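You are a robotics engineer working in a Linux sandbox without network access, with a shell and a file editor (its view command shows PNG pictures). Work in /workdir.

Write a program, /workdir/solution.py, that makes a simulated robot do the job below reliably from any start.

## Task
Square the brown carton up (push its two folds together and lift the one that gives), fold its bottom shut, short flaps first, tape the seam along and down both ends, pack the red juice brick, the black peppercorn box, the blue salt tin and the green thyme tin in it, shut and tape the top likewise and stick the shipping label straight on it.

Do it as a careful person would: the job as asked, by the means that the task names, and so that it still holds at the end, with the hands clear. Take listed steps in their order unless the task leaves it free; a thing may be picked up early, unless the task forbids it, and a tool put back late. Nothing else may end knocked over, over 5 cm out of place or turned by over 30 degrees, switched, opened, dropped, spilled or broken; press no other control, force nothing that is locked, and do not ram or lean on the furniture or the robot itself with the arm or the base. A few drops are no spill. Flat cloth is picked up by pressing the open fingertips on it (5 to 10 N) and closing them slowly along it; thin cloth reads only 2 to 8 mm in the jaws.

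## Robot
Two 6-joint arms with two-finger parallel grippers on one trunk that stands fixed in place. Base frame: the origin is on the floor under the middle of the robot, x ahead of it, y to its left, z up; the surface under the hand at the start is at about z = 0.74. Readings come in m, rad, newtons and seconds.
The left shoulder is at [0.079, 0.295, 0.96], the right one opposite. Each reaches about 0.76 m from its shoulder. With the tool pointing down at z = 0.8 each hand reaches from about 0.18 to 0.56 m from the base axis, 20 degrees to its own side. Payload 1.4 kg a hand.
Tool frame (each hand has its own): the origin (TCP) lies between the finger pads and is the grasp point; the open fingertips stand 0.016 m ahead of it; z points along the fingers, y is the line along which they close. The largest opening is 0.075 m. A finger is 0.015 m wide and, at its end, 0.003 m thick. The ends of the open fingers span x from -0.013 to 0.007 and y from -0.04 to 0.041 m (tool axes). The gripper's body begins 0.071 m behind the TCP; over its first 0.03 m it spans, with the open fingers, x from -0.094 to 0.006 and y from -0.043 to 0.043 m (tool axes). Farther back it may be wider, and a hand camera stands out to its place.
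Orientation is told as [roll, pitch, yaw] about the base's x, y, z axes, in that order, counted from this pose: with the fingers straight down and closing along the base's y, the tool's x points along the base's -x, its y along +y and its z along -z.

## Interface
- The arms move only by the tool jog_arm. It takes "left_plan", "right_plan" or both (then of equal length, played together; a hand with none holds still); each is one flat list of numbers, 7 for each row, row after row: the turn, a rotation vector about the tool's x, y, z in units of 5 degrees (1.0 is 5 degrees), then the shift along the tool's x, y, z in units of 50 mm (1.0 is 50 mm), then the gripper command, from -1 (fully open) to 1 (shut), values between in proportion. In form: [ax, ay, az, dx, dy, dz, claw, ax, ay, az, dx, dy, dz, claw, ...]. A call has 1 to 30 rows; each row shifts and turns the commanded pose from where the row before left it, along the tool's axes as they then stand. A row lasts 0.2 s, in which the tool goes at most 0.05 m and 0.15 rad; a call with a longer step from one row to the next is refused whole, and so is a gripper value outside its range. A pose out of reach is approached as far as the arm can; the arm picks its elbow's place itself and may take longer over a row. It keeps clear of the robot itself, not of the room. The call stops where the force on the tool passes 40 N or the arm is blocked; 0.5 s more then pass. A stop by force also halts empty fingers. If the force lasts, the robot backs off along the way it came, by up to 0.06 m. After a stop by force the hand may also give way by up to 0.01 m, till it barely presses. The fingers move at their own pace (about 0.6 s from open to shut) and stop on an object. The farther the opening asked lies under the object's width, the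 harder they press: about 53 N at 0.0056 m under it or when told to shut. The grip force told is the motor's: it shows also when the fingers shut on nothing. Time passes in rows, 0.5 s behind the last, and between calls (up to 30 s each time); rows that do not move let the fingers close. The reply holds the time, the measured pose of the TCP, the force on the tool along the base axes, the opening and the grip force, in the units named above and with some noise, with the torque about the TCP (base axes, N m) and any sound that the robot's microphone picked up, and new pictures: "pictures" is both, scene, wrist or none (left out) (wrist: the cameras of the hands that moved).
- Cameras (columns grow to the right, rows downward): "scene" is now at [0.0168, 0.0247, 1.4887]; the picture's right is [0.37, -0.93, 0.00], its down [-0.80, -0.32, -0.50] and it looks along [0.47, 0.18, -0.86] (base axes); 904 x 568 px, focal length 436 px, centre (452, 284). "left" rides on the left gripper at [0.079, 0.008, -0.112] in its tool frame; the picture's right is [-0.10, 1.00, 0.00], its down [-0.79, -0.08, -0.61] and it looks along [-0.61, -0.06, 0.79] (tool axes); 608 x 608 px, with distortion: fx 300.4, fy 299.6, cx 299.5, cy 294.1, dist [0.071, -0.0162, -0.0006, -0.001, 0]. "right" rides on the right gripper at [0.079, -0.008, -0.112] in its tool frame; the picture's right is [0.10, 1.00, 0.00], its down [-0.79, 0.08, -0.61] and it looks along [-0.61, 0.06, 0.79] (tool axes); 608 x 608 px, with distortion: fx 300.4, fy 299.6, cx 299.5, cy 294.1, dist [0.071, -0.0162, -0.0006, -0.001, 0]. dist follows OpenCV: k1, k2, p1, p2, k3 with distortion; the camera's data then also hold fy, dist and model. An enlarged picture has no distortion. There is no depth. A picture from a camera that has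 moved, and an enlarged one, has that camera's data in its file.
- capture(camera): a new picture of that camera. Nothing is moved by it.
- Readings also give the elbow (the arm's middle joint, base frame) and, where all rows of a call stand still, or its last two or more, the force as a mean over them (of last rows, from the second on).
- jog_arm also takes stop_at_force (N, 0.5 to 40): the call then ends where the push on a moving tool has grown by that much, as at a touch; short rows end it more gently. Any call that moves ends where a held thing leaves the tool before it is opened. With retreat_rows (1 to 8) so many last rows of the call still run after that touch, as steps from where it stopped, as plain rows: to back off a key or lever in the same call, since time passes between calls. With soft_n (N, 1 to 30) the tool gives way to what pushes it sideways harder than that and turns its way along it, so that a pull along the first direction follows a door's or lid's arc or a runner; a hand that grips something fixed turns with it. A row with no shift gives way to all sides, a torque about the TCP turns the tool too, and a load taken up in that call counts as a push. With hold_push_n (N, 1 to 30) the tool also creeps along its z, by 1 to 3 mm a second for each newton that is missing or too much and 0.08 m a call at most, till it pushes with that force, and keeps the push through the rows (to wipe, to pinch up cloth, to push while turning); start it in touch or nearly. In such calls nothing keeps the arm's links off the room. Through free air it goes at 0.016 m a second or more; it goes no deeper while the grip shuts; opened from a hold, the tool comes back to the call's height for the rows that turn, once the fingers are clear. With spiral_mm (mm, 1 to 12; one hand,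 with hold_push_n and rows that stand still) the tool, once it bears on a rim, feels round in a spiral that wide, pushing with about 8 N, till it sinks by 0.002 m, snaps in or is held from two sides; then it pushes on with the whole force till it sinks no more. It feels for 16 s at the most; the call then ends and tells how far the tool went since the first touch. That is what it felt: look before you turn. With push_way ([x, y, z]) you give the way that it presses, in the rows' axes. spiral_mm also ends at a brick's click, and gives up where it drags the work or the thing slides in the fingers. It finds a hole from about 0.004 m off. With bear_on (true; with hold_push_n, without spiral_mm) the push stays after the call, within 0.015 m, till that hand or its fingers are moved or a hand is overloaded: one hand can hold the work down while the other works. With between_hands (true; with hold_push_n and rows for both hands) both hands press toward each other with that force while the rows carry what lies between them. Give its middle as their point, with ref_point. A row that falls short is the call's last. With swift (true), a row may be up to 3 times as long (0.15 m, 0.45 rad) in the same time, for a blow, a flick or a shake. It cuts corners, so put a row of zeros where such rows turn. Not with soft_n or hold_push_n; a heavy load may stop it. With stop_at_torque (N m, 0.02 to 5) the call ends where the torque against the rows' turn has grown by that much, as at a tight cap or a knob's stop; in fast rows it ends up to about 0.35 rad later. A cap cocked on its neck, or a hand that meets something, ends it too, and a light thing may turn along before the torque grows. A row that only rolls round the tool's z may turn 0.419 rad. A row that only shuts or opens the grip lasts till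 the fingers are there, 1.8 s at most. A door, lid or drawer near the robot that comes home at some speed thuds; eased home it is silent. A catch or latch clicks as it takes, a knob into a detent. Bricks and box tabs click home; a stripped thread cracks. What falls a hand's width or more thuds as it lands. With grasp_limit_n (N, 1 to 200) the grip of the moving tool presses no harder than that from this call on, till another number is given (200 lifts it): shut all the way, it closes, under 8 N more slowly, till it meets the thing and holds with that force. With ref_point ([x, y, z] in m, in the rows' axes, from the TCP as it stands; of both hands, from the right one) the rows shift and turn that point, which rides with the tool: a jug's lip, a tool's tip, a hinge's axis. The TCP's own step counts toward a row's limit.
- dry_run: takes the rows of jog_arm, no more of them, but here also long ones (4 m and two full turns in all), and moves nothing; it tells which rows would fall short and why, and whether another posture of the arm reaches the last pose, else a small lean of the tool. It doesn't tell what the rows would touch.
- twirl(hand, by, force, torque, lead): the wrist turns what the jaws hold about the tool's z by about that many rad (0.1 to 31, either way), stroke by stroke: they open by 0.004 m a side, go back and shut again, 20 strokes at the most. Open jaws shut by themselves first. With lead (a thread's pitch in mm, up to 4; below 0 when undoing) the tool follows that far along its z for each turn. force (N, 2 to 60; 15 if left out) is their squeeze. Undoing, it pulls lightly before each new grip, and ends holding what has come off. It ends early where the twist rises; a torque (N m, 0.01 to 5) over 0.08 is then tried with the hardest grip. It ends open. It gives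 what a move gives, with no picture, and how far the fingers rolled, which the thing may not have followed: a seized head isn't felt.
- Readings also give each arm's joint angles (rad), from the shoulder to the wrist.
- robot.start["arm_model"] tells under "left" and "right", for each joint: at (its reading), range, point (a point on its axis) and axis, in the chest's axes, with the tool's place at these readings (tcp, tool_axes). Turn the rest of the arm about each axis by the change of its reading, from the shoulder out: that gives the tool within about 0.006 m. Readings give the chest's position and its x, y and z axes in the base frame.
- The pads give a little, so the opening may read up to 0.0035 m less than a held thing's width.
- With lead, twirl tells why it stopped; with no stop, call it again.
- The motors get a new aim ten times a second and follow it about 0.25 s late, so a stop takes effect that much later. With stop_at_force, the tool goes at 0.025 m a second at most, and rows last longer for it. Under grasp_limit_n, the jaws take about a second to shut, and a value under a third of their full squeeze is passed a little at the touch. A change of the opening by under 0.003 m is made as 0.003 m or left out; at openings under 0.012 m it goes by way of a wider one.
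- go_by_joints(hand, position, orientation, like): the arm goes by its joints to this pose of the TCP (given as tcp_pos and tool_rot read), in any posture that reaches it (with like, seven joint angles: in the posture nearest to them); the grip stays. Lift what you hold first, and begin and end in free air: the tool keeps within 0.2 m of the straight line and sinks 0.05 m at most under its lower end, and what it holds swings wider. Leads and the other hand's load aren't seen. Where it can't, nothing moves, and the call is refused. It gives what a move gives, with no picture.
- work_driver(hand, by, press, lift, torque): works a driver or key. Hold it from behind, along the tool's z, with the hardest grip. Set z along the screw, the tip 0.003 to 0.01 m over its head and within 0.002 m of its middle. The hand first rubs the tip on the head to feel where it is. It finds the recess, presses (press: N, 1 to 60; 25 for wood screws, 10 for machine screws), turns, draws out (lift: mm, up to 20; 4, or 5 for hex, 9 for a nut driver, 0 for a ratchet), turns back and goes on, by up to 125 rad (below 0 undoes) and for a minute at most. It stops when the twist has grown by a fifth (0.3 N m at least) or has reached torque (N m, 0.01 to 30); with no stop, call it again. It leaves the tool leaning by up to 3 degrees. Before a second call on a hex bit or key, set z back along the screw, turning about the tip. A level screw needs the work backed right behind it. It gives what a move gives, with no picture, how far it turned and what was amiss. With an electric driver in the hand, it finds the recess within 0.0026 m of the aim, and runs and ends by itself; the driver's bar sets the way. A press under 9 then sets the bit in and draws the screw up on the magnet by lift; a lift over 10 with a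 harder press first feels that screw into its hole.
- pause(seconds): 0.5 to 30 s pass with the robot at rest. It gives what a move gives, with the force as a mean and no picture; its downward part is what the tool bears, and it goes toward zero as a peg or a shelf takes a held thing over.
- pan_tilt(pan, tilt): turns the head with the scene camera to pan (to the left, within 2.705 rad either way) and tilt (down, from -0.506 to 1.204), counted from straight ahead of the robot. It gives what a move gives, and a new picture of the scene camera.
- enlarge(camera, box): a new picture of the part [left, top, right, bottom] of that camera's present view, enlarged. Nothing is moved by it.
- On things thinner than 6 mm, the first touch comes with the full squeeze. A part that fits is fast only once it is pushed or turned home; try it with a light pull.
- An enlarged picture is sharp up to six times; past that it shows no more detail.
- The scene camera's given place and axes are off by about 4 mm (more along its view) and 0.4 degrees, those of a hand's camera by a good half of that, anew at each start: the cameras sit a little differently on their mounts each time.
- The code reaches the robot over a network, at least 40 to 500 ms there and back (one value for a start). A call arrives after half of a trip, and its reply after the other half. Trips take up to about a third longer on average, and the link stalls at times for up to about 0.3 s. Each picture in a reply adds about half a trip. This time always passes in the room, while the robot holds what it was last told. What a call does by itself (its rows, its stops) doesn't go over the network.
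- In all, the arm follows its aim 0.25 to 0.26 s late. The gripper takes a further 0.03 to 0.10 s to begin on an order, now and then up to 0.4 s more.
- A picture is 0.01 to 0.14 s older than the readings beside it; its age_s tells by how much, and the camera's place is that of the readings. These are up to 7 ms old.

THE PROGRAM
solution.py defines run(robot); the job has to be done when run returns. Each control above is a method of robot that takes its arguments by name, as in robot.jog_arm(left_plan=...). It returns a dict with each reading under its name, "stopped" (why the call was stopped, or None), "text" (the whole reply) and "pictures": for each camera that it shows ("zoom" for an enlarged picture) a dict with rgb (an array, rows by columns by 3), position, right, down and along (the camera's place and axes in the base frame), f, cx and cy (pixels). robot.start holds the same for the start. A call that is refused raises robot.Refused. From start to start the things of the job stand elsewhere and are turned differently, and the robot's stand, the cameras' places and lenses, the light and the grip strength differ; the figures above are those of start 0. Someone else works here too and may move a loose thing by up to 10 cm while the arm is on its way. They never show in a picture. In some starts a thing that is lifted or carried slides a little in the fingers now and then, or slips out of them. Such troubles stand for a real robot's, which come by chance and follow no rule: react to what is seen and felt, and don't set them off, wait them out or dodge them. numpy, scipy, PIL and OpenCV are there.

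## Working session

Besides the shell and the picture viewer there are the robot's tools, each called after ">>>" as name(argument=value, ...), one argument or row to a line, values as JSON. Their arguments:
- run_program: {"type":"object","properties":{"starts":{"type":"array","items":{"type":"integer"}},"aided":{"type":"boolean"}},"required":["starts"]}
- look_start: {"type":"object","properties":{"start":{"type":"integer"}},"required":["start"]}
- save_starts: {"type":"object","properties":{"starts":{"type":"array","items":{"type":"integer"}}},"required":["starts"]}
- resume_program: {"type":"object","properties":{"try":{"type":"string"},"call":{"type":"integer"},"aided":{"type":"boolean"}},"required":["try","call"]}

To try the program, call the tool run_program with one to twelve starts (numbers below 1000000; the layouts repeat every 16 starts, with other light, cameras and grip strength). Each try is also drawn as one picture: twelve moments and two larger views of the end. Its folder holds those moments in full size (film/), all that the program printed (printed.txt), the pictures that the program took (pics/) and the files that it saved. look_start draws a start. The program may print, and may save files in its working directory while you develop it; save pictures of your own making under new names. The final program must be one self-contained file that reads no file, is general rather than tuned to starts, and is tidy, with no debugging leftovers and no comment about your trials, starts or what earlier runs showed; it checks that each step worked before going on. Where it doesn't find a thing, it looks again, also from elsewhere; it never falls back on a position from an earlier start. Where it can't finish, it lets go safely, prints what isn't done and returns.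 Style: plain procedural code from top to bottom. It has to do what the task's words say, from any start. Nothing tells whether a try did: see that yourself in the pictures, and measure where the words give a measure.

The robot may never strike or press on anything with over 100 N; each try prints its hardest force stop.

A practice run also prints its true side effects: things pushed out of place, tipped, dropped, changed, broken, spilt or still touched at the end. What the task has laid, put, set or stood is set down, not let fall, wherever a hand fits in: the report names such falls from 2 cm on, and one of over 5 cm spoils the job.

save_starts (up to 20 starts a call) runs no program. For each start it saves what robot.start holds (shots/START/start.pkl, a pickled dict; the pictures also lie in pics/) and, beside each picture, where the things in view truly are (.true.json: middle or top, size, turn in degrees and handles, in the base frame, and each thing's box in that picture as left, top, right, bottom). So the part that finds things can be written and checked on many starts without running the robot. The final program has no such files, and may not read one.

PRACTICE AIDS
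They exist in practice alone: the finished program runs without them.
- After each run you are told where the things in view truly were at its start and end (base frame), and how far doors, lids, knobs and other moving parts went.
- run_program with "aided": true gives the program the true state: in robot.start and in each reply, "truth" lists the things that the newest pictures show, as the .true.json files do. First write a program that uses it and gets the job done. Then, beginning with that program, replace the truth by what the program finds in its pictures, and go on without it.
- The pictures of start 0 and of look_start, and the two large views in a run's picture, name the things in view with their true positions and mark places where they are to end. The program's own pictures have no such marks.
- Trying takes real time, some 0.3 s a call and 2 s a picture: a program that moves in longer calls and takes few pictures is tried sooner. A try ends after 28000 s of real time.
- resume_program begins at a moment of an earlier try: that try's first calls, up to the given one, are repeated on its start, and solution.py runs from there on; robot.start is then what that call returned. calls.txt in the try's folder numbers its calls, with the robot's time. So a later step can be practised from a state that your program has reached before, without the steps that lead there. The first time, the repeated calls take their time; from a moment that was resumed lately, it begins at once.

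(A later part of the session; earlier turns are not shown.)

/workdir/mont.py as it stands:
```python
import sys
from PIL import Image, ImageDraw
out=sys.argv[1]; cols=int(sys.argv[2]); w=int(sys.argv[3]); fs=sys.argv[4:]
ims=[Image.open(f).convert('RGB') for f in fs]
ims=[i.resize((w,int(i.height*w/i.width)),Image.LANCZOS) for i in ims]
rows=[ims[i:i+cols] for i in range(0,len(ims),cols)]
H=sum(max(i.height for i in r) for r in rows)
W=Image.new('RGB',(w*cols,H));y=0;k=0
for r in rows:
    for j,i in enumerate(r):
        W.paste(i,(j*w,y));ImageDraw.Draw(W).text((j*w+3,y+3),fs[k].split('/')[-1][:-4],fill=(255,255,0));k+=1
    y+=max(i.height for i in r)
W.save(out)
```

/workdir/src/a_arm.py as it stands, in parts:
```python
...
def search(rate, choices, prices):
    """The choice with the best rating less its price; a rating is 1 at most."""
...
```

View /workdir/runs/107_start84/film.png

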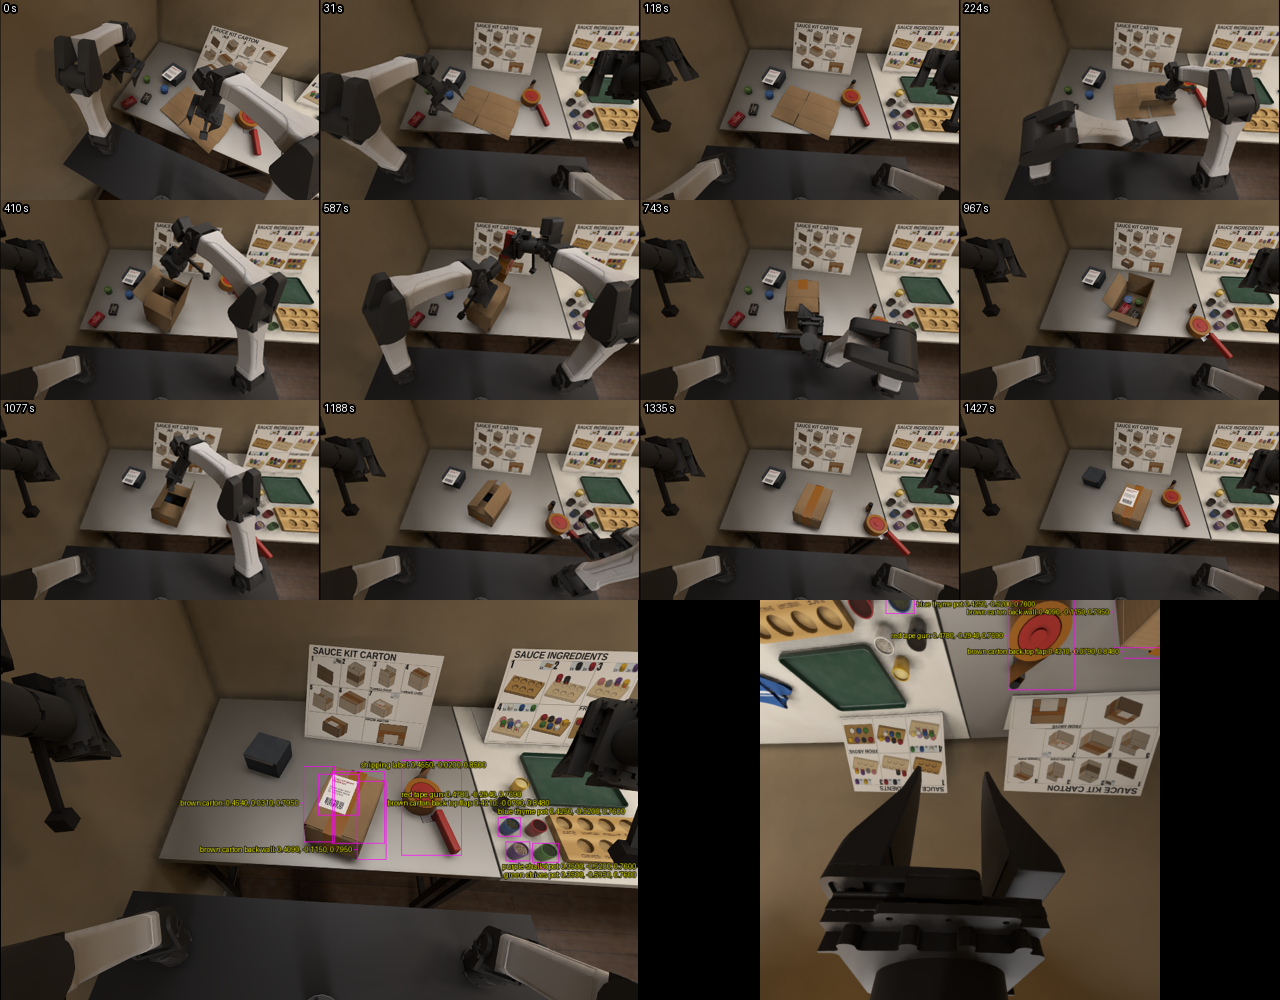

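```bash
cd /workdir; cat rl.sh; sed -n '1075,1140p' runs/107_start80/log.txt | cut -c1-220 | grep -v '^   T\|^       left'; ls runs/107_start80/fit_6*
```

```text
# rl.sh run_start from to : compact roller trace
sed -n "$2,$3p" runs/$1/log.txt | grep 'roller\|gun \|TROUBLE' | sed -E "s/^ *roller \[([^]]*)\] \[[^]]*\] ([0-9]+) \[[^]]*\] \[([^]]*)\] L \[[^]]*\] \[(.*)\]/\1 t\2 F\3 \4/; s/'heard: ([^']*)'/\1/; s/ +/ /g; s/0\.0/./g; s/array//" | tr '\n' '|' | cut -c1-${4:-2600}; echo
#611 t=972.0 l p=[0.3726 0.0796 0.93  ] F=[-0.7 -7.3  2. ] o=0.0398 | r p=[ 0.3768 -0.077   0.9382] F=[-2.4  5.9  0.3] o=0.0398
       l [0.373 0.08  0.93 ] [-0.7 -7.3  2. ] r [ 0.377 -0.077  0.938] [-2.4  5.9  0.3]
#612 t=973.5 l p=[0.378  0.0792 0.9162] F=[ 0.2 -7.7  2.1] o=0.0398 | r p=[ 0.3836 -0.077   0.9261] F=[-6.3  4.1  0.2] o=0.0398
       l [0.378 0.079 0.916] [ 0.2 -7.7  2.1] r [ 0.384 -0.077  0.926] [-6.3  4.1  0.2]
#613 t=974.8 l p=[0.3844 0.0791 0.8919] F=[ 0.8 -8.1  2. ] o=0.0398 | r p=[ 0.393  -0.0768  0.9003] F=[-5.9  5.2  1.9] o=0.0398
       l [0.384 0.079 0.892] [ 0.8 -8.1  2. ] r [ 0.393 -0.077  0.9  ] [-5.9  5.2  1.9]
#614 t=976.2 l p=[0.3888 0.0795 0.8817] F=[  0.8 -10.4   0.1] o=0.0399 | r p=[ 0.3914 -0.0769  0.8834] F=[-3.   6.8  0.7] o=0.0398
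       l [0.389 0.079 0.882] [  0.8 -10.4   0.1] r [ 0.391 -0.077  0.883] [-3.   6.8  0.7]
#615 t=977.6 l p=[0.3905 0.0812 0.8805] F=[ 1.  -2.  -0.2] o=0.0398 | r p=[ 0.3906 -0.0791  0.8822] F=[ 1.   0.8 -0.9] o=0.0398
       l [0.39  0.081 0.88 ] [ 1.  -2.  -0.2] r [ 0.391 -0.079  0.882] [ 1.   0.8 -0.9]
#616 t=978.8 l p=[0.3887 0.1072 0.881 ] F=[-0.1  1.   0.2] o=0.0398 | r p=[ 0.3911 -0.1058  0.8829] F=[ 0.1 -1.4 -0.5] o=0.0398
#617 t=982.4 l p=[0.2788 0.3369 1.198 ] F=[-1.1  0.2  0.5] o=0.0398
#618 t=986.1 r p=[ 0.3163 -0.3765  1.1373] F=[ 0.3 -0.8  0. ] o=0.0398
  shares [0.74 0.25]
  == measured 0.74 front wall err [-0.  1. -0.] K [0.396 0.002 0.849] long axis -115.2 skew 90.1 [[90, 90, 90, 90], [5, -7, 11, -1]]
MARK tipped 620
  search 0.91 price 0.06
STEP <lambda> 620 986
  chose left [1, 45, 0, -1] 0.0021 {'reach': ((0.02), 2, [-1.3, 0.4, 1.7, 0.8, 0.7, 2.0]), 'carton': ((0.006), 1)}
  chose right [1, 60, 0, 1] -0.0045 {'plate': ((0.007), 1), 'carton': ((-0.004), 2)}
  chose left [1, 75, 0, -1] -1.0336 {'reach': ((-0.34), 6, [-1.1, 0.8, 0.9, 1.9, 0.8, -1.7]), 'carton': ((-0.003), 9)}
  chose right [1, 105, 0, -1] -1.0098 {'reach': ((-0.1), 10, [1.0, 0.8, 0.9, 1.6, -0.1, -0.2]), 'carton': ((0.004), 7)}
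  chose left [-1, 30, 0.05, 1] 0.0112 {'plate': ((0.011), 1)}
  chose right [-1, 60, 0, -1] -0.0049 {'plate': ((0.007), 1), 'carton': ((-0.005), 2)}
  chose left [-1, 105, 0, -1] -1.166 {'reach': ((-1.66), 7, [-0.9, 1.3, 0.2, 1.8, 0.0, 1.4]), 'table': ((-0.104), 1), 'plate': ((-0.029), 4), 'carton': ((-0.016), 7), 'self': ((-0.119), 0)}
  chose right [-1, 90, 0, 1] -1.0831 {'reach': ((-0.83), 3, [1.2, 1.3, 2.7, -2.4, -0.8, 1.4]), 'carton': ((-0.006), 9), 'self': ((-0.132), 0)}
  move left [ 0.435 -0.025  0.795] 160 0.83
#621 t=1008.7 l p=[0.2644 0.0594 0.9161] F=[ 0.9  0.5 -0.6] o=0.0398
#622 t=1010.3 l p=[0.2876 0.0653 0.8745] F=[ 2.   0.4 -2.1] o=0.0398
#623 t=1011.1 l p=[0.2899 0.0686 0.8699] F=[ 1.3  0.2 -1. ] o=0.0398
#624 t=1011.9 l p=[0.2897 0.0677 0.8701] F=[ 0.7  0.1 -0.3] o=0.0398
#625 t=1013.1 l p=[0.2901 0.0679 0.87  ] F=[ 0.5  0.  -0. ] o=0.0000
TROUBLE the flap is not in the hand
#626 t=1014.4 l p=[0.2895 0.0675 0.8701] F=[ 0.4  0.  -0.3] o=0.0121
#627 t=1015.2 r p=[ 0.3162 -0.3764  1.1372] F=[ 0. -0.  0.] o=0.0519
  chose left [1, 0] 0.0012 {'carton': ((0.001), 0)}
#628 t=1016.6 l p=[0.2598 0.0634 0.9159] F=[-2.1 -0.4  2.7] o=0.0121
#629 t=1022.2 l p=[0.2784 0.3396 1.1962] F=[-1.5  0.1  0.9] o=0.0121
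  shares [0.72 0.72]
  == measured 0.72 front wall err [-1.  1. -0.] K [0.396 0.002 0.849] long axis -115.2 skew 90.1 [[90, 90, 90, 90], [5, -10, 13, -1]]
STEP <lambda> 631 1022
  chose left [1, 45, 0, -1] 0.0019 {'reach': ((0.02), 2, [-1.3, 0.4, 1.7, 0.8, 0.7, 2.0]), 'carton': ((0.008), 1)}
  chose right [1, 60, 0, 1] -0.0013 {'plate': ((0.007), 1), 'carton': ((-0.001), 2)}
  chose left [1, 75, 0, -1] -1.0229 {'reach': ((-0.23), 6, [-1.2, 0.7, 1.1, 1.8, 0.8, -1.7]), 'carton': ((-0.005), 2)}
  chose right [1, 105, 0, -1] -1.0071 {'reach': ((-0.07), 10, [1.0, 0.8, 0.9, 1.6, -0.2, -0.2]), 'carton': ((0.003), 7)}
  chose left [-1, 30, 0.05, 1] 0.0114 {'plate': ((0.011), 1)}
  chose right [-1, 45, 0, -1] -0.0037 {'carton': ((-0.004), 9)}
  chose left [-1, 105, 0, -1] -1.1655 {'reach': ((-1.66), 7, [-0.9, 1.3, 0.2, 1.8, 0.0, 1.4]), 'table': ((-0.104), 1), 'plate': ((-0.029), 4), 'carton': ((-0.015), 7), 'self': ((-0.119), 0)}
  chose right [-1, 90, 0, 1] -1.0826 {'reach': ((-0.83), 3, [1.2, 1.3, 2.7, -2.4, -0.8, 1.4]), 'carton': ((-0.005), 9), 'self': ((-0.128), 0)}
  move left [ 0.435 -0.025  0.795] 160 0.85
#632 t=1031.8 l p=[0.2644 0.0568 0.9178] F=[ 2.1  0.4 -1.5] o=0.0399
#633 t=1033.4 l p=[0.2876 0.0619 0.8755] F=[ 3.4  0.2 -2.9] o=0.0399
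#634 t=1034.2 l p=[0.2911 0.0642 0.8721] F=[ 2.6  0.6 -2.2] o=0.0399
#635 t=1035.0 l p=[0.2913 0.0666 0.8709] F=[ 1.4  0.5 -1.1] o=0.0399
#636 t=1036.0 l p=[0.2912 0.0668 0.8709] F=[ 1.5  0.5 -1.2] o=0.0000
TROUBLE the flap is not in the hand
#637 t=1036.8 l p=[0.2905 0.0657 0.8707] F=[ 0.4  0.1 -0.3] o=0.0121
#638 t=1037.6 r p=[ 0.3162 -0.3762  1.1371] F=[-0.  0.  0.] o=0.0638
  chose left [1, 0] 0.0014 {'carton': ((0.001), 0)}
runs/107_start80/fit_619.jpg
runs/107_start80/fit_630.jpg
runs/107_start80/fit_641.jpg
runs/107_start80/fit_652.jpg
runs/107_start80/fit_666.jpg
```

```bash
cd /workdir; python mont.py v/a.png 2 700 runs/107_start80/fit_619.jpg runs/107_start80/fit_641.jpg; grep -n '^   T' runs/107_start80/log.txt | awk -F: '$1>780 && $1<1120' | grep -n 'btf' | cut -c1-200 | awk 'NR%6==1' | head -20; grep '== measured' runs/107_start80/log.txt | cut -c1-170 | tail -14; cat src/b_see.py
```

```text
4:823:   T down ([0.38, -0.037, 0.869], -20.0, 92) bbf:50 btf:-22 fbf:39 ftf:4 lbf:87 lw:90 rbf:87 rw:90
47:1010:   T  ([0.379, -0.031, 0.869], -21.0, 92) bbf:90 btf:-22 fbf:90 lbf:90 lw:90 rbf:90 rw:90
54:1058:   T 2 ([0.404, -0.075, 0.869], 0.0, 90) bbf:90 btf:-24 fbf:90 ftf:5 lbf:90 lw:90 rbf:90
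60:1076:   T 7 ([0.399, -0.078, 0.913], -5.0, 94) bbf:90 btf:-24 fbf:90 ftf:4 lbf:90 lw:90 rbf:90
  == measured 0.90 front wall err [-1.  0. -1.] K [0.398 0.033 0.868] long axis 159.1 skew 87.1 [[1, 87, 45, 87], [1, -1, -1, 0]]
  == measured 0.30 front wall err [  95. -119.    2.] K [0.398 0.033 0.868] long axis 159.1 skew 87.1 [[44, 87, 45, 87], [1, -1, -1, 0]]
  == measured 0.64 front wall err [-0.  3.  2.] K [0.313 0.151 0.868] long axis 155.1 skew 83.2 [[1, 88, 56, 88], [1, -8, -1, 0]]
  == measured 0.89 front wall err [-2.  1. -1.] K [0.373 0.013 0.868] long axis 169.3 skew 90.0 [[26, 86, 42, 86], [4, -1, 5, 0]]
  == measured 0.86 front wall err [-2. -0. -1.] K [0.403 0.031 0.868] long axis 160.3 skew 89.6 [[27, 86, 42, 86], [3, -1, 5, 0]]
  == measured 0.84 front wall err [-2.  1. -1.] K [0.396 0.048 0.868] long axis 149.9 skew 90.0 [[42, 86, 42, 86], [3, -1, 5, 0]]
  == measured 0.84 front wall err [-2.  1. -1.] K [0.396 0.048 0.868] long axis 149.9 skew 89.9 [[41, 87, 48, 87], [3, -1, 5, 0]]
  == measured 0.85 front wall err [-2.  0. -1.] K [0.404 0.036 0.868] long axis 160.1 skew 90.2 [[43, 87, 48, 87], [2, 0, 5, 0]]
  == measured 0.79 front wall err [-1. -0. -1.] K [0.405 0.041 0.868] long axis 159.2 skew 90.2 [[90, 90, 84, 90], [2, 0, 5, 0]]
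  == measured 0.74 front wall err [-0.  1. -0.] K [0.396 0.002 0.849] long axis -115.2 skew 90.1 [[90, 90, 90, 90], [5, -7, 11, -1]]
  == measured 0.72 front wall err [-1.  1. -0.] K [0.396 0.002 0.849] long axis -115.2 skew 90.1 [[90, 90, 90, 90], [5, -10, 13, -1]]
  == measured 0.70 front wall err [-0.  1. -0.] K [0.396 0.002 0.849] long axis -115.2 skew 90.1 [[90, 90, 90, 90], [5, -10, 13, -1]]
  == measured 0.70 front wall err [-0.  1. -0.] K [0.396 0.002 0.849] long axis -115.2 skew 90.1 [[90, 90, 90, 90], [5, -10, 13, -1]]
  == measured 0.70 front wall err [-0.  1. -0.] K [0.396 0.002 0.849] long axis -115.2 skew 90.1 [[90, 90, 90, 90], [5, -11, 14, -1]]
# ---- pictures
CYLINDER = np.array([level(a * D) + z * Z for a in range(0, 360, 20) for z in (-1, 1)])
HUES = {'white': V(0, 0, 0.2), 'bright': V(0.4, 0.4, 0.2), 'grey': V(-0.9, 0, 1.2), 'red': V(0.18, -0.24, 0), 'green': V(-0.16, 0.38, -0.32), 'blue': V(-0.36, 0, 0.28), 'tape': V(1.05, -0.95, 0)}
def solids(boxes, form=CORNERS): return [(T, form * half) for T, half in boxes]
def camera_frame(p): return frame(Rotation.from_matrix(np.column_stack([p['right'], p['down'], p['along']])).as_matrix(), p['position'])
def picture(p):
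    """A picture freed of distortion, with its camera's frame and matrix."""
    M = np.array([[p['f'], 0, p['cx']], [0, p.get('fy', p['f']), p['cy']], [0, 0, 1]]); rgb = np.asarray(p['rgb'], np.uint8)
    if 'dist' in p: rgb = cv2.undistort(rgb, M, np.array(p['dist'], float))
    return {'rgb': rgb.astype(np.float32), 'T': camera_frame(p), 'M': M, 'hidden': np.zeros(rgb.shape[:2], np.uint8)}
def pixel(pic, P, T=None):
    p = at(inv(pic['T'] if T is None else T), P) @ pic['M'].T
    return p[..., :2] / np.maximum(p[..., 2:], 1e-3)
def sample(image, uv, border=0):
    uv = np.asarray(np.clip(uv, -1e4, 1e4), np.float32); flat = uv.reshape(len(uv), -1, 2)
    return cv2.remap(image, flat[..., 0], flat[..., 1], cv2.INTER_LINEAR, borderValue=border).reshape(uv.shape[:-1] + image.shape[2:])
def paint(pic, bodies):
    """The mask of what these convex bodies cover."""
    mask = np.zeros(pic['hidden'].shape, np.uint8)
    for T, points in bodies:
        P = at(T, points); P = P[at(inv(pic['T']), P)[:, 2] > 0.01]
        if len(P): cv2.fillConvexPoly(mask, cv2.convexHull(np.clip(pixel(pic, P) * 8, -1e5, 1e5).astype(np.int32)), 1, shift=3)
    return mask
def hide(pic, P, r):
    """Mark what these balls hide."""
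    for c, radius in zip(at(inv(pic['T']), P), r):
        if c[2] < 0.3 * norm(c) or norm(c) < 1.05 * radius: continue
        rim = (c + CYLINDER[::2, :2] @ axes(c, Y)[:, :2].T * radius / np.sqrt(1 - radius ** 2 / dot(c, c))) @ pic['M'].T
        if rim[:, 2].min() > 0.002: cv2.fillConvexPoly(pic['hidden'], (rim[:, :2] / rim[:, 2:]).astype(np.int32), 1)
def view(camera, p):
    """A picture with its camera's corrected place, and what the robot itself hides in it."""
    pic = picture(p); pic['told'] = pic['T']
    if camera == 'scene': pic['T'] = pic['T'] @ nudge(S['head'])
    else:
        pic['q'] = joints(camera); pic['T'] = pose(camera) @ inv(reading(camera)) @ pic['T'] @ nudge(S['fix'][camera][18:])
        pic['hidden'][max(0, int(p['cy'] + 0.42 * p['f'])):] = 1
    for hand in HANDS:
        P, r = balls(hand, joints(hand), opening(hand)); n = 2 * len(FINGER) if hand == camera else None
        hide(pic, P[:n], r[:n] + (0.003 if hand == camera else 0.008))
        if hand != camera: hide(pic, BASE[hand] + np.outer((-0.04, 0.02, 0.08), Z), [0.055] * 3)
    for T, half in S['things']['plate']: pic['hidden'] |= paint(pic, [(T, GRID * (half + 0.004) + z * half * Z) for z in (-1, 1)])
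    pic['hidden'][:5] = pic['hidden'][-5:] = pic['hidden'][:, :5] = pic['hidden'][:, -5:] = 1
    return pic
def look(camera): return view(camera, call('capture', camera=camera)['pictures'][camera])
def turn_head(pan, tilt=1.0):
    pic = view('scene', call('pan_tilt', pan=pan, tilt=tilt)['pictures']['scene']); S['eye'] = {k: pic[k] for k in ('T', 'M')}
    return pic
def close_up(point, half):
    """A picture from the head, enlarged to this many metres round the point."""
    size = V(*S['size']); r = half * S['eye']['M'][0, 0] / norm(point - S['eye']['T'][:3, 3])
    if (np.abs(pixel(S['eye'], point) - size / 2) + r > size / 2).any(): turn_head(heading(point))
    r = size * min(r / size[1], 0.5)
    u = np.clip(pixel(S['eye'], point), r, size - r)
    return view('scene', call('enlarge', camera='scene', box=[int(a) for a in np.r_[u - r, u + r]])['pictures']['zoom'])
def tone(pic, name):
    """How strongly each pixel shows this colour; the print on the items is filled in."""
    if name not in pic:
        c = cv2.GaussianBlur(pic['rgb'], (0, 0), 0.8) + 10; size = int(0.006 * pic['M'][0, 0] / (pic['T'][2, 3] - TABLE)) * 2 + 1
        image = np.float32(-0.2 * np.log(c.max(-1)) if name == 'black' else c @ V(1, 0, -1) / c.sum(-1) if name == 'brown' else np.log(c) @ HUES[name])
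        pic[name] = image if name in ('brown', 'white', 'bright', 'grey', 'tape') else cv2.morphologyEx(image, cv2.MORPH_CLOSE, cv2.getStructuringElement(cv2.MORPH_ELLIPSE, (size, size)))
    return pic[name]
def outline(pic, bodies, step=4):
    """Points on the bodies' common outline: whose they are, where on it, the outward direction in the picture, and their pixels."""
    whose, local, normal, uv = [], [], [], []
    for k, (T, points) in enumerate(bodies):
        c = pixel(pic, at(T, points)); ring = cv2.convexHull(c.astype(np.float32), returnPoints=False)[:, 0]
        for i, j in zip(ring, np.roll(ring, -1)):
            n = min(int(norm(c[j] - c[i]) / step + 0.5), 150)
            if not n: continue
            p = points[i] + (points[j] - points[i]) * ((np.arange(n) + 0.5) / n)[:, None]
            whose += [k] * n; local.append(p); uv.append(pixel(pic, at(T, p))); normal += [unit((c[j] - c[i])[::-1] * (1, -1))] * n
    if not whose: return np.zeros(0, int), np.zeros((0, 3)), np.zeros((0, 2)), np.zeros((0, 2))
    whose, local, normal, uv = np.array(whose), np.vstack(local), np.array(normal), np.vstack(uv)
    mask = paint(pic, bodies); rim = cv2.findContours(cv2.morphologyEx(mask, cv2.MORPH_CLOSE, np.ones((7, 7))), cv2.RETR_EXTERNAL, cv2.CHAIN_APPROX_SIMPLE)[0]
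    mask = cv2.drawContours(mask, rim, -1, 1, cv2.FILLED).astype(np.float32)
    free = (sample(mask, uv + 2 * normal) + sample(mask, uv + 6 * normal) < 0.3) & (sample(mask, uv - 4 * normal) > 0.5)
    return whose[free], local[free], normal[free], uv[free]
def edges(pic, image, uv, normal, reach):
    """Where, along each normal, the image steps down; by how much; and whether that line is in plain view."""
    w = max(2, reach // 4); t = np.arange(-reach - w, reach + w + 1.0)
    lines = uv[:, None] + t[:, None] * normal[:, None]
    run = np.cumsum(sample(image, lines), 1)
    fall = (2 * run[:, w:-w] - run[:, :-2 * w] - run[:, 2 * w:]) / w
    i = (fall * np.exp(-0.3 * (t[w:-w] / reach) ** 2))[:, 1:-1].argmax(1) + 1; k = np.arange(len(uv))
    a, b, c = fall[k, i - 1], fall[k, i], fall[k, i + 1]
    off = t[w + i] + 0.5 + np.clip(0.5 * (a - c) / np.minimum(a - 2 * b + c, -1e-6), -1, 1)
    return off, b, sample(pic['hidden'].astype(np.float32), lines, 1).max(1) < 0.5
def solve(misfit, x, spread, scale, times=3):
    """Robust least squares with a pull toward zero; spread is each unknown's likely size."""
    for _ in range(times):
        r = misfit(x); J = np.column_stack([misfit(x + 1e-3 * s * e) - r for s, e in zip(spread, np.eye(len(x)))]) / 1e-3
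        w = 1 / (1 + (r / scale) ** 2) ** 2 / scale ** 2
        x = x - spread * np.linalg.solve(J.T @ (J * w[:, None]) + np.eye(len(x)), J.T @ (w * r) + x / spread)
    return x
def fit_outline(pics, colour, shape, x, spread, reaches, camera=lambda x, pic: pic['T'], part=0.85):
    """Fit the unknowns x so that the outline of the bodies shape(x) lies on the edges of this colour; gives the share of it that does."""
    for reach in reaches:
        seen, strength, bodies, count, whole = [], [], shape(x), 0, 0
        for pic in pics:
            moved = dict(pic, T=camera(x, pic)); whose, local, normal, uv = outline(moved, bodies)
            if not len(uv): continue
            off, fall, clear = edges(pic, tone(pic, colour), uv, normal, reach); ok = clear & (fall > 0.03); count += clear.sum(); whole = max(whole, len(uv))
            seen.append((pic, whose[ok], local[ok], normal[ok], dot(uv[ok], normal[ok]) + off[ok])); strength += list(np.minimum(fall[ok] / 0.07, 1))
        if count < 12: return x, 0
        def misfit(x):
            T = np.array([b[0] for b in shape(x)])
            return np.concatenate([dot(pixel(pic, (T[k, :3, :3] @ p[..., None])[..., 0] + T[k, :3, 3], camera(x, pic)), n) - goal for pic, k, p, n, goal in seen])
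        x = solve(misfit, x, spread, reach / 2.5)
    return x, dot(np.abs(misfit(x)) < reach / 2, strength) / max(count, part * whole)
def slid(T, x):
    """A frame turned about the upright through its origin by x[2], and shifted by x[0] and x[1]."""
    return frame(rz(x[2]) @ T[:3, :3], T[:3, 3] + V(x[0], x[1], 0))
def scan(pics, colour, plates, spots, turns, margin):
    """The few frames, at these spots and turns, in which this colour best steps down across the rims of these plates."""
    rim = GRID[np.abs(GRID).max(1) > 0.99]; rim = np.vstack([rim, rim * np.where(np.abs(rim) < 1, 0.6, 1)])
    inner, outer = [np.vstack([at(T, rim * np.maximum(half + m, half / 4)) for T, half in plates]) for m in (-margin, margin)]
    score, seen = np.zeros((2, len(turns), len(spots)))
    for pic in pics:
        image = np.where(pic['hidden'], np.nan, cv2.GaussianBlur(tone(pic, colour), (0, 0), 1.5)).astype(np.float32)
        for k, turn in enumerate(turns):
            a, b = [sample(image, pixel(pic, spots[:, None] + P @ rz(turn).T), np.nan) for P in (inner, outer)]
            score[k] += np.nan_to_num(np.clip(a - b, -0.05, 0.3)).sum(1); seen[k] += np.isfinite(a - b).sum(1)
    best = []; score /= np.sqrt(seen + 1)
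    for _ in range(3):
        k, i = np.unravel_index(score.argmax(), score.shape); best.append(frame(rz(turns[k]), spots[i])); score[:, norm(spots - spots[i]) < 5 * margin] = -1
    return best
def refine(pics, colour, bodies, T, slack, part=0.85):
    """The frame near T in which the outline of these bodies fits the pictures, and the share of it that does."""
    pixels = max(pic['M'][0, 0] / norm(pic['T'][:3, 3] - T[:3, 3]) for pic in pics); size = max(norm(at(B, points)).max() for B, points in bodies)
    x, share = fit_outline(pics, colour, lambda x: [(slid(T, x) @ B, points) for B, points in bodies], np.zeros(3), V(slack, slack, slack / size) * 2, np.geomspace(max(slack * pixels, 6), max(0.004 * pixels, 4), 4).astype(int), part=part)
    return slid(T, x), share
def spread_over(T, half, step):
    """Points that cover this level rectangle."""
    return at(T, np.array(list(itertools.product(np.arange(-half[0], half[0], step), np.arange(-half[1], half[1], step), [0]))))
```

View /workdir/v/a.png

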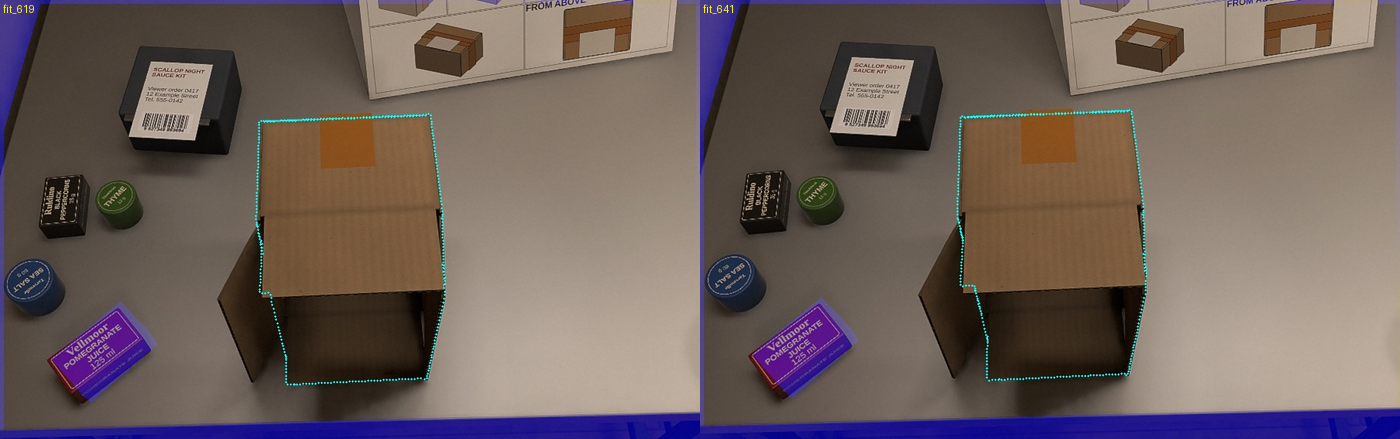

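```bash
cd /workdir; c(){ sed -n "$2,$3p" runs/107_start$1/log.txt | sed 's/  */ /g; s/\[ /[/g' | grep -v '^ l \[' | cut -c1-${4:-230}; echo ----; }; c 80 562 612 330
```

```text
#352 t=571.7 l p=[0.3307 0.0981 0.9622] F=[1.2 0.3 -9. ] o=0.0026
 T turn ([0.368, -0.039, 0.869], -20.0, 90) bbf:44 lbf:98 lw:88 rbf:98 rw:88
#353 t=573.1 l p=[0.3274 0.0885 0.9503] F=[2.7 -0.1 -7.8] o=0.0027
 T turn ([0.368, -0.039, 0.869], -21.0, 90) bbf:58 lbf:98 lw:88 rbf:98 rw:88
#354 t=574.9 r p=[0.3877 0.0062 1.0192] F=[-0.7 -0.3 -0.7] o=0.0750
#355 t=576.5 l p=[0.3266 0.082 0.935 ] F=[1.3 -0.2 -6.2] o=0.0027
 T turn ([0.368, -0.038, 0.869], -21.0, 90) bbf:75 lbf:88 lw:87 rbf:89 rw:87
#356 t=579.0 r p=[0.4085 0.0521 0.9693] F=[-0.5 0. 1.4] o=0.0000
#357 t=580.0 r p=[0.41 0.0547 0.9561] F=[-0.1 0. 1.2] o=0.0000
#358 t=580.8 r p=[0.4094 0.0526 0.9526] F=[-0.5 -0.2 1.8] o=0.0000
#359 t=582.4 r p=[0.4045 0.0491 0.9391] F=[1.8 0.5 -6.5] o=0.0000
 T both ([0.368, -0.037, 0.869], -21.0, 90) bbf:76 lbf:88 lw:87 rbf:89 rw:87
#360 t=583.6 l p=[0.3265 0.0833 0.9342] F=[0.5 -0.4 2.4] o=0.0027
#361 t=584.7 l p=[0.3267 0.0834 0.9356] F=[0.1 -0.2 1.7] o=0.0138
#362 t=586.1 l p=[0.3004 0.0552 0.9498] F=[-1.9 0.7 -1.2] o=0.0138
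#363 t=587.7 r p=[0.4026 0.0473 0.9192] F=[1.3 0.2 -13. ] o=0.0000
 T press ([0.368, -0.037, 0.869], -21.0, 90) bbf:90 lbf:90 lw:88 rbf:90 rw:88
#364 t=590.9 r p=[0.4155 0.0687 0.9937] F=[0.2 -0.4 -0.4] o=0.0000
#365 t=599.9 l p=[0.3366 0.2598 0.9366] F=[-85.6 -42. 3.4] o=0.0138 left hand out of reach, approached as far as the arm can: row 8 (row 8: the arm would meet the other arm; short by 0.022 m and 0.14 rad)
!! None
 ft [-0.5, -2.0, -1.7] [-3.5, -5.2, -2.9]
TROUBLE out of reach
#366 t=604.0 r p=[0.3216 -0.3814 1.1401] F=[-0.7 0.3 0.3] o=0.0000
#367 t=606.4 l p=[0.2664 0.2985 1.1829] F=[-2.3 -15.8 -3.1] o=0.0138
sync left [-0.1 -0.5 0.6] 607.5 t: 607.5
left_tcp_pos: [0.27, 0.3319, 1.1952]
left_tool_rot: [0.003, -0.927, 0.155]
left_ft_force: [-0.7, -3.5, -6.8]
left_moment: [-0.05, 0.08, 0.09]
 shares [0.9 0.59]
 == measured 0.90 front wall err [-1. 0. -1.] K [0.398 0.033 0.868] long axis 159.1 skew 87.1 [[1, 87, 45, 87], [1, -1, -1, 0]]
 T ([0.369, -0.037, 0.869], -21.0, 90) bbf:46 lbf:84 lw:87
MARK locked0 370
STEP placed_step 370 608
 chose left [-60, 0.078, 90, 1] 0.012 {}
 chose right [0, 18, 0, 90] 0.012 {}
 chose right [-0.025, 28, 180, 180] 0.012 {}
#371 t=612.5 l p=[0.284 -0.0028 1.0188] F=[0.2 -0.2 -0.1] o=0.0398
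#372 t=613.9 l p=[0.2936 -0.0103 0.9823] F=[1.9 -1.3 -1.9] o=0.0398
#373 t=614.7 l p=[0.2943 -0.0106 0.977 ] F=[1.6 -1.2 -1.7] o=0.0398
#374 t=615.5 l p=[0.295 -0.0101 0.9768] F=[1.2 -0.8 -1.2] o=0.0398
#375 t=616.7 l p=[0.2949 -0.0102 0.9767] F=[1.2 -0.8 -1.2] o=0.0026
#376 t=620.0 r p=[0.3942 0.0787 0.9933] F=[-0.3 0.3 -0.8] o=0.0000
#377 t=621.2 r p=[0.3956 0.0813 0.9683] F=[-0.3 0.7 -0.4] o=0.0000
#378 t=622.0 r p=[0.395 0.0828 0.9684] F=[-0. 0.6 -0. ] o=0.0000
#379 t=623.0 r p=[0.4006 0.0871 0.9548] F=[-0.8 -1.3 0.2] o=0.0000
----
```

```bash
cd /workdir; c(){ sed -n "$2,$3p" runs/107_start$1/log.txt | sed 's/  */ /g; s/\[ /[/g' | grep -v '^ l \[' | cut -c1-${4:-230}; echo ----; }; c 86 432 446 260; c 87 606 619 260;  c 85 1360 1373 260; c 94 1318 1330 260; c 93 922 946 200
```

```text
 T fold ([0.385, -0.115, 0.869], -18.0, 90) bbf:-44 lbf:104 lw:87 rbf:96 rw:87
#260 t=450.1 r p=[0.4176 -0.0734 0.9145] F=[-0.4 0.4 -3.1] o=0.0749
#261 t=451.9 l p=[0.3395 -0.0127 0.9911] F=[-2. 1.5 2.1] o=0.0295
 T held ([0.385, -0.115, 0.869], -18.0, 90) bbf:-44 lbf:59 lw:88 rbf:99 rw:88
#262 t=456.3 l p=[0.3581 0.1194 0.9871] F=[-2.5 1.4 1.5] o=0.0396
#263 t=457.8 l p=[0.3655 0.0901 0.9643] F=[6. -4.2 -2.1] o=0.0396
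#264 t=458.6 l p=[0.3665 0.0897 0.9609] F=[3.8 -2.3 -1. ] o=0.0396
#265 t=459.5 l p=[0.3662 0.0897 0.9604] F=[2.8 -2.1 -0.3] o=0.0396
#266 t=460.6 l p=[0.3664 0.0895 0.9609] F=[2.9 -2. -0.5] o=0.0029
#267 t=463.2 l p=[0.365 0.0783 0.973 ] F=[-2.6 1.9 -6.5] o=0.0026 stopped in row 6 (left hand): the arm was blocked; the commanded pose is now the measured one
!! stopped in row 6 (left hand): the arm was blocked; the commanded pose is now the measured one (array([-0.49, -0.27, 2.81, -0.68, -0.01, -0.87]), array([-0.63, -0.31, 2.72, -0.27, 0.18, -0.64]), array([-0.63, -0.33, 2.69, -0.46, 0.18, -0.67]), [0.625, -0.333
 ft [-0.7, -0.1, 0.3] [0.1, 0.8, 0.4]
TROUBLE stopped in row 6 (left hand): the arm was blocked; the commanded pose is now the measured one
----
#361 t=642.9 r p=[0.4016 -0.0775 0.9131] F=[0.1 0.9 -3.2] o=0.0751
#362 t=644.8 l p=[0.3275 -0.0096 0.9895] F=[-2.5 1.4 2.1] o=0.0296
 T held ([0.385, -0.119, 0.869], -17.0, 90) bbf:-45 lbf:96 lw:88 rbf:96 rw:88
#363 t=649.3 l p=[0.3545 0.1224 0.9896] F=[-6.7 4.5 3.4] o=0.0396
#364 t=650.8 l p=[0.3584 0.0913 0.9638] F=[2.6 -2. -0.4] o=0.0396
#365 t=651.6 l p=[0.3583 0.0931 0.9587] F=[2.4 -1.9 -0.6] o=0.0396
#366 t=652.5 l p=[0.3582 0.0928 0.9582] F=[1.9 -1.7 -0.6] o=0.0396
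#367 t=653.8 l p=[0.3581 0.0925 0.9588] F=[2.1 -1.5 -0.8] o=0.0026
#368 t=656.2 l p=[0.3558 0.0795 0.9691] F=[-4.7 3.8 -4.7] o=0.0026 stopped in row 6 (left hand): the arm was blocked; the commanded pose is now the measured one
!! stopped in row 6 (left hand): the arm was blocked; the commanded pose is now the measured one (array([-0.5 , -0.28, 2.82, -0.66, 0.01, -0.85]), array([-0.65, -0.33, 2.73, -0.24, 0.22, -0.62]), array([-0.65, -0.35, 2.7 , -0.42, 0.22, -0.66]), [0.654, -0.347,
 ft [-0.7, 0.9, 0.5] [-0.8, 0.2, 1.9]
TROUBLE stopped in row 6 (left hand): the arm was blocked; the commanded pose is now the measured one
----
#772 t=1352.5 r p=[0.4264 -0.0653 0.8428] F=[-0.1 0.5 -4. ] o=0.0751
#773 t=1354.5 l p=[0.352 0.0131 0.9161] F=[-1.8 1.9 2.8] o=0.0296
 T held ([0.41, -0.106, 0.795], 160.0, 90) bbf:90 btf:-47 fbf:90 lbf:90 ltf:91 lw:87 rbf:90 rtf:92 rw:87
#774 t=1357.3 l p=[0.3926 0.1415 0.9124] F=[-1.5 1.2 1. ] o=0.0394
#775 t=1358.9 l p=[0.3923 0.1121 0.882 ] F=[5.2 -3.9 -1.9] o=0.0394
#776 t=1359.9 l p=[0.3953 0.1095 0.8834] F=[3.7 -2.7 -1.4] o=0.0394
#777 t=1360.8 l p=[0.3948 0.1089 0.8833] F=[3.6 -2.5 -1.5] o=0.0394
#778 t=1362.2 l p=[0.3952 0.1077 0.8861] F=[3.4 -2.4 -1.9] o=0.0027
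#779 t=1364.7 l p=[0.3907 0.0984 0.8955] F=[3.5 -1. -9.5] o=0.0024 stopped in row 6 (left hand): the arm was blocked; the commanded pose is now the measured one
!! stopped in row 6 (left hand): the arm was blocked; the commanded pose is now the measured one (array([-0.33, 0.25, 2.82, -1.22, -0.24, -0.76]), array([-0.45, 0.1 , 2.81, -0.78, -0.04, -0.51]), array([-0.44, 0.07, 2.79, -0.97, -0.08, -0.56]), [0.436, 0.075, 
 ft [0.7, -0.5, 0.8] [0.2, -0.3, 1.2]
TROUBLE stopped in row 6 (left hand): the arm was blocked; the commanded pose is now the measured one
----
#722 t=1213.7 r p=[0.4668 0.0196 0.8618] F=[-0.6 -1.3 -12. ] o=0.0000
 T press ([0.416, -0.115, 0.795], 157.0, 90) btf:44 lbf:90 ltf:84 lw:87 rbf:90 rtf:89 rw:87
#723 t=1215.6 l p=[0.3323 -0.0727 0.8987] F=[-1.5 2.5 -3.7] o=0.0030
 T turn ([0.404, -0.132, 0.795], 151.0, 90) btf:42 ftf:13 lbf:90 ltf:84 lw:88 rbf:90 rtf:88 rw:88
#724 t=1217.1 l p=[0.3245 -0.0683 0.8921] F=[-1.7 10.5 -0.4] o=0.0030
 T turn ([0.384, -0.146, 0.795], 147.0, 90) btf:42 ftf:30 lbf:90 ltf:86 lw:89 rbf:90 rtf:87 rw:89
#725 t=1218.2 l p=[0.3247 -0.0682 0.8936] F=[-1.4 -2.8 -0.7] o=0.0027 stopped in row 3 (right hand): the force on the tool passed its limit at 40 N (the readings are from after the stop); the commanded pose is now the measured one
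!! stopped in row 3 (right hand): the force on the tool passed its limit at 40 N (the readings are from after the stop); the commanded pose is now the measured one (array([-0.84, 0.2 , 2.31, -0.1 , 0.06, -0.62]), array([-0.75, 0.23, 2.42, -0.31, -0.09, -0.72])
 ft [-1.4, 2.0, -0.6] [-4.4, -2.3, -0.5]
TROUBLE stopped in row 3 (right hand): the force on the tool passed its limit at 40 N (the readings are from after the stop); the commanded pose is now the measured one
----
#509 t=797.5 r p=[0.3192 -0.3696 1.1382] F=[1.2 -0.5 -1.3] o=0.0397
 shares [0.79 0.37]
 == measured 0.79 front wall err [-1. 2. 1.] K [0.428 0.016 0.849] long axis -118.0 skew 90.1 [[90, 90, 90, 90], [4, 1, 2, 0]]
 T ([0.427, -0.063, 0.848], 88.0, 90) lw:90
MARK tipped 511
 search 0.07 price 0.00
 search 0.07 price 0.00
STEP <lambda> 511 798
 chose left [1, 30, 0, -1] -1.001 {'reach': ((-0.01), 2, [-1.2, 0.3, 1.7, 0.9, 0.5, 2.1]), 'carton': ((-0.002), 9)}
 chose right [1, 45, 0, 1] 0.0008 {'carton': ((0.001), 4)}
 chose left [-1, 105, 0, -1] -1.0691 {'reach': ((-0.68), 5, [-1.1, 1.1, 0.2, 2.2, 1.2, -1.4]), 'plate': ((0.009), 0), 'mast': ((0.011), 0), 'carton': ((-0.003), 7), 'self': ((0.011), 0)}
 chose right [1, 90, 0, -1] -1.011 {'reach': ((-0.11), 0, [1.5, 0.6, 2.4, -1.6, -1.5, 1.3]), 'plate': ((-0.0), 0), 'self': ((0.007), 0)}
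 chose left [-1, 45, 0, 1] -1.0103 {'reach': ((-0.1), 2, [-1.1, -0.1, 2.4, 0.4, 0.7, 2.2]), 'carton': ((0.001), 9)}
 chose right [-1, 45, 0, -1] 0.0008 {'carton': ((0.001), 8)}
 chose left [-1, 90, 0, 1] -1.1693 {'reach': ((-1.69), 6, [-1.0, 1.3, 0.2, 2.0, 0.6, -1.7]), 'plate': ((-0.033), 3), 'carton': ((-0.009), 5), 'self': ((-0.103), 0)}
 chose right [-1, 90, 0, 1] -1.0643 {'reach': ((-0.64), 3, [1.2, 1.2, 2.7, -2.2, -0.9, 1.3]), 'carton': ((0.006), 10), 'self': ((-0.114), 0)}
 move right [0.435 -0.045 0.795] 160 -0.03
#512 t=831.0 r p=[0.2894 0.0885 0.9621] F=[1.5 0.4 -1.1] o=0.0397
#513 t=832.6 r p=[0.3264 0.0992 0.9423] F=[2.5 0.6 -4.8] o=0.0397
#514 t=833.6 r p=[0.3275 0.0988 0.9342] F=[2.8 0.3 -6. ] o=0.0397
#515 t=834.3 r p=[0.3275 0.0984 0.933 ] F=[2.3 0. -5.8] o=0.0397
#516 t=835.3 r p=[0.3286 0.0947 0.927 ] F=[1.6 0.2 -4.3] o=0.0000
TROUBLE the flap is not in the hand
#517 t=836.6 l p=[0.285 0.3408 1.1939] F=[-0.1 0. 0.1] o=0.0518
#518 t=837.8 r p=[0.327 0.0934 0.9264] F=[0.2 0.1 -0.2] o=0.0122
----
```

```bash
cd /workdir; c(){ sed -n "$2,$3p" runs/107_start$1/log.txt | sed 's/  */ /g; s/\[ /[/g' | grep -v '^ l \[' | cut -c1-${4:-230}; echo ----; }; c 80 613 665 150; sort -k8 -n /tmp/x30_8.txt | wc -l
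```

```text
#380 t=624.4 r p=[0.4012 0.0909 0.939 ] F=[-1.5 -2.8 -3.1] o=0.0000
#381 t=625.6 r p=[0.3975 0.0838 0.9359] F=[-0.8 -0.7 -10.1] o=0.0000
 T press ([0.359, -0.058, 0.869], -23.0, 90) bbf:47 fbf:2 lbf:84 lw:88 rbf:89 rw:88
#382 t=626.6 r p=[0.3967 0.0831 0.9345] F=[-0.8 -0.7 -12.8] o=0.0000
 T press ([0.358, -0.058, 0.869], -23.0, 90) bbf:47 fbf:2 lbf:84 lw:88 rbf:89 rw:88
#383 t=628.5 l p=[0.2813 -0.0204 0.9689] F=[-2.8 7. -3.3] o=0.0027
 T turn ([0.34, -0.078, 0.866], -28.0, 89) bbf:45 fbf:18 lbf:85 lw:89 rbf:88 rw:89
#384 t=629.9 l p=[0.279 -0.0088 0.9657] F=[-0.2 9.7 -2.2] o=0.0029
 T turn ([0.328, -0.079, 0.869], -30.0, 90) bbf:44 fbf:32 lbf:86 lw:89 rbf:87 rw:89
#385 t=631.3 l p=[0.2828 0.0055 0.96 ] F=[0.3 9.9 -2.9] o=0.0029
 T turn ([0.329, -0.074, 0.873], -30.0, 91) bbf:44 fbf:44 lbf:87 lw:89 rbf:87 rw:89
#386 t=632.7 l p=[0.2881 0.0154 0.9605] F=[2.8 5.4 -4.9] o=0.0026
 T turn ([0.33, -0.071, 0.883], -29.0, 95) bbf:44 btf:-5 fbf:53 lbf:88 lw:88 rbf:88 rw:88
#387 t=634.1 l p=[0.2904 0.0146 0.972 ] F=[2.1 12.6 -4.1] o=0.0034
 T turn ([0.321, -0.087, 0.908], -30.0, 108) bbf:45 btf:-47 fbf:52 lbf:88 ltf:-2 lw:88 rbf:88 rw:88
#388 t=637.1 r p=[0.3956 0.0888 0.9964] F=[0.4 0.3 -1.2] o=0.0000
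#389 t=640.4 r p=[0.3846 0.0123 0.9861] F=[-0.1 1. -1.9] o=0.0000
#390 t=641.6 r p=[0.3909 0.0194 0.9663] F=[-0.3 0.1 -3.4] o=0.0000
#391 t=642.4 r p=[0.3906 0.019 0.9655] F=[-0.5 -0.7 -4.6] o=0.0000
#392 t=643.4 r p=[0.3917 0.0244 0.9548] F=[-0.1 -1.3 -7.4] o=0.0000
 T both ([0.338, -0.081, 0.917], -27.0, 110) bbf:47 btf:-46 fbf:54 lbf:88 lw:89 rbf:88 rw:89
#393 t=644.6 l p=[0.3009 0.0221 0.9743] F=[2. 6.7 -2.9] o=0.0027
#394 t=645.6 l p=[0.3144 0.0325 0.9671] F=[0.4 2.3 -2.2] o=0.0139
#395 t=646.9 l p=[0.3109 0.0723 0.9661] F=[-1.2 4.9 0. ] o=0.0150
#396 t=648.5 r p=[0.3847 0.0108 0.9313] F=[0.4 2.6 -16.3] o=0.0000
 T press ([0.302, -0.014, 0.869], -58.0, 92) bbf:44 fbf:44 ftf:4 lbf:86 lw:90 rbf:86 rw:90
#397 t=649.5 r p=[0.3845 0.0108 0.9304] F=[0.3 2.4 -20. ] o=0.0000
 T press ([0.302, -0.014, 0.869], -58.0, 92) bbf:44 fbf:44 ftf:4 lbf:86 lw:90 rbf:86 rw:90
#398 t=652.5 r p=[0.3789 -0.0027 0.9807] F=[-0.2 -1.5 3.7] o=0.0000
#399 t=654.7 l p=[0.2775 0.0616 0.9626] F=[-51.6 210.5 -1.6] o=0.0139 stopped in row 4 (left hand): the held thing left the tool; the commanded pose i
!! stopped in row 4 (left hand): the held thing left the tool; the commanded pose is now the measured one (array([-0.34, -0.19, 2.93, -0.91, -0.5 , -1
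 ft [-1.3, -0.5, -1.4] [0.7, -0.1, 0.2]
#400 t=655.6 r p=[0.38 -0.0043 0.9856] F=[0. -0.5 1.8] o=0.0000
#401 t=658.8 l p=[0.2819 0.3341 1.1978] F=[-1.2 -1.7 1.4] o=0.0138
sync left [0.3 -0.4 -0.2] 659.6 t: 659.6
left_tcp_pos: [0.2728, 0.332, 1.2009]
left_tool_rot: [-0.002, -0.944, 0.159]
left_ft_force: [1.1, -2.8, 1.7]
left_moment: [-0.02, -0.02, 0.1]
#403 t=662.3 r p=[0.3221 -0.3778 1.1431] F=[0.1 -0.5 -1. ] o=0.0000
sync right [-0.4 -0.4 0. ] 663.1 t: 663.1
left_tcp_pos: [0.2728, 0.3321, 1.2008]
left_tool_rot: [-0.002, -0.944, 0.159]
----
22
```

```bash
cd /workdir; cat > t17.py <<'E'
import glob,re,collections
res=collections.defaultdict(list)
for d in sorted(glob.glob('runs/10[1237]_start*')):
    L=open(d+'/log.txt').read().split('\n')
    for i,l in enumerate(L):
        if l.startswith('STEP placed_step'):
            j=i+1
            while j<len(L) and not L[j].startswith('STEP placed') and not L[j].startswith('BEGIN'): j+=1
            seg=L[i:j]
            for k in range(len(seg)-3):
                if re.match(r'  chose left \[-?\d+, -?0.0[78]8',seg[k]) and all(re.match(r'  chose right \[[-.\d]+, (8|18|28), ',s) for s in seg[k+1:k+3]) and seg[k+3].startswith('#'):
                    T=[s for s in seg[k:] if s.startswith('   T ')]
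                    pre=[]
                    for s in T:
                        if s.startswith('   T turn'): break
                        if s.startswith('   T press'): pre.append(s)
                    if not pre: continue
                    top='tf' if 'tf:' in pre[-1] and re.search(r'[lr]tf:[89]\d',pre[-1]) else 'bf'
                    a=[int(x) for x in re.findall(r'[bf]%s:(-?\d+)'%top,pre[-1])]
                    ch=re.search(r'\[(.*?)\] (\S+)',seg[k+2])
                    res[ch[1]].append((max(a,default=0),ch[2],d[5:].replace('_start','/')))
for k,v in sorted(res.items()): print(k,[x[0] for x in v],[x[2] for x in v if x[0]<80],v[0][1])
E
python t17.py
```

```text
-0.025, 28, 180, 180 [47, 90] ['107/80'] 0.012
-0.05, 28, 180, 180 [90] [] 0.012
0, 18, 180, -90 [72] ['107/95'] 0.012
0, 18, 180, 180 [90, 90] [] 0.012
0, 18, 180, 90 [88, 90, 47, 89] ['107/93'] 0.012
0, 28, 180, 180 [89, 90, 47, 47, 48, 48, 90, 90, 90, 90, 86, 90, 90, 90, 90, 90, 90, 90, 48, 89, 47, 90, 46, 90, 90, 44, 87] ['102/55', '102/58', '102/59', '103/65', '107/87', '107/91', '107/92', '107/94'] 0.0118
0, 28, 180, 90 [88, 68, 90, 89, 90, 90, 82, 90] ['102/52'] 0.0119
0, 8, 135, 90 [90] [] 0.0111
0.025, 18, 180, 90 [49] ['102/61'] 0.012
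0.025, 28, 180, -90 [69, 89] ['102/62'] 0.0085
0.025, 28, 180, 90 [90, 90, 90, 90] [] 0.0119
0.025, 8, 135, 90 [90, 78, 90, 88, 90] ['102/58'] 0.0111
0.05, 28, 180, 90 [89] [] 0.0032
```

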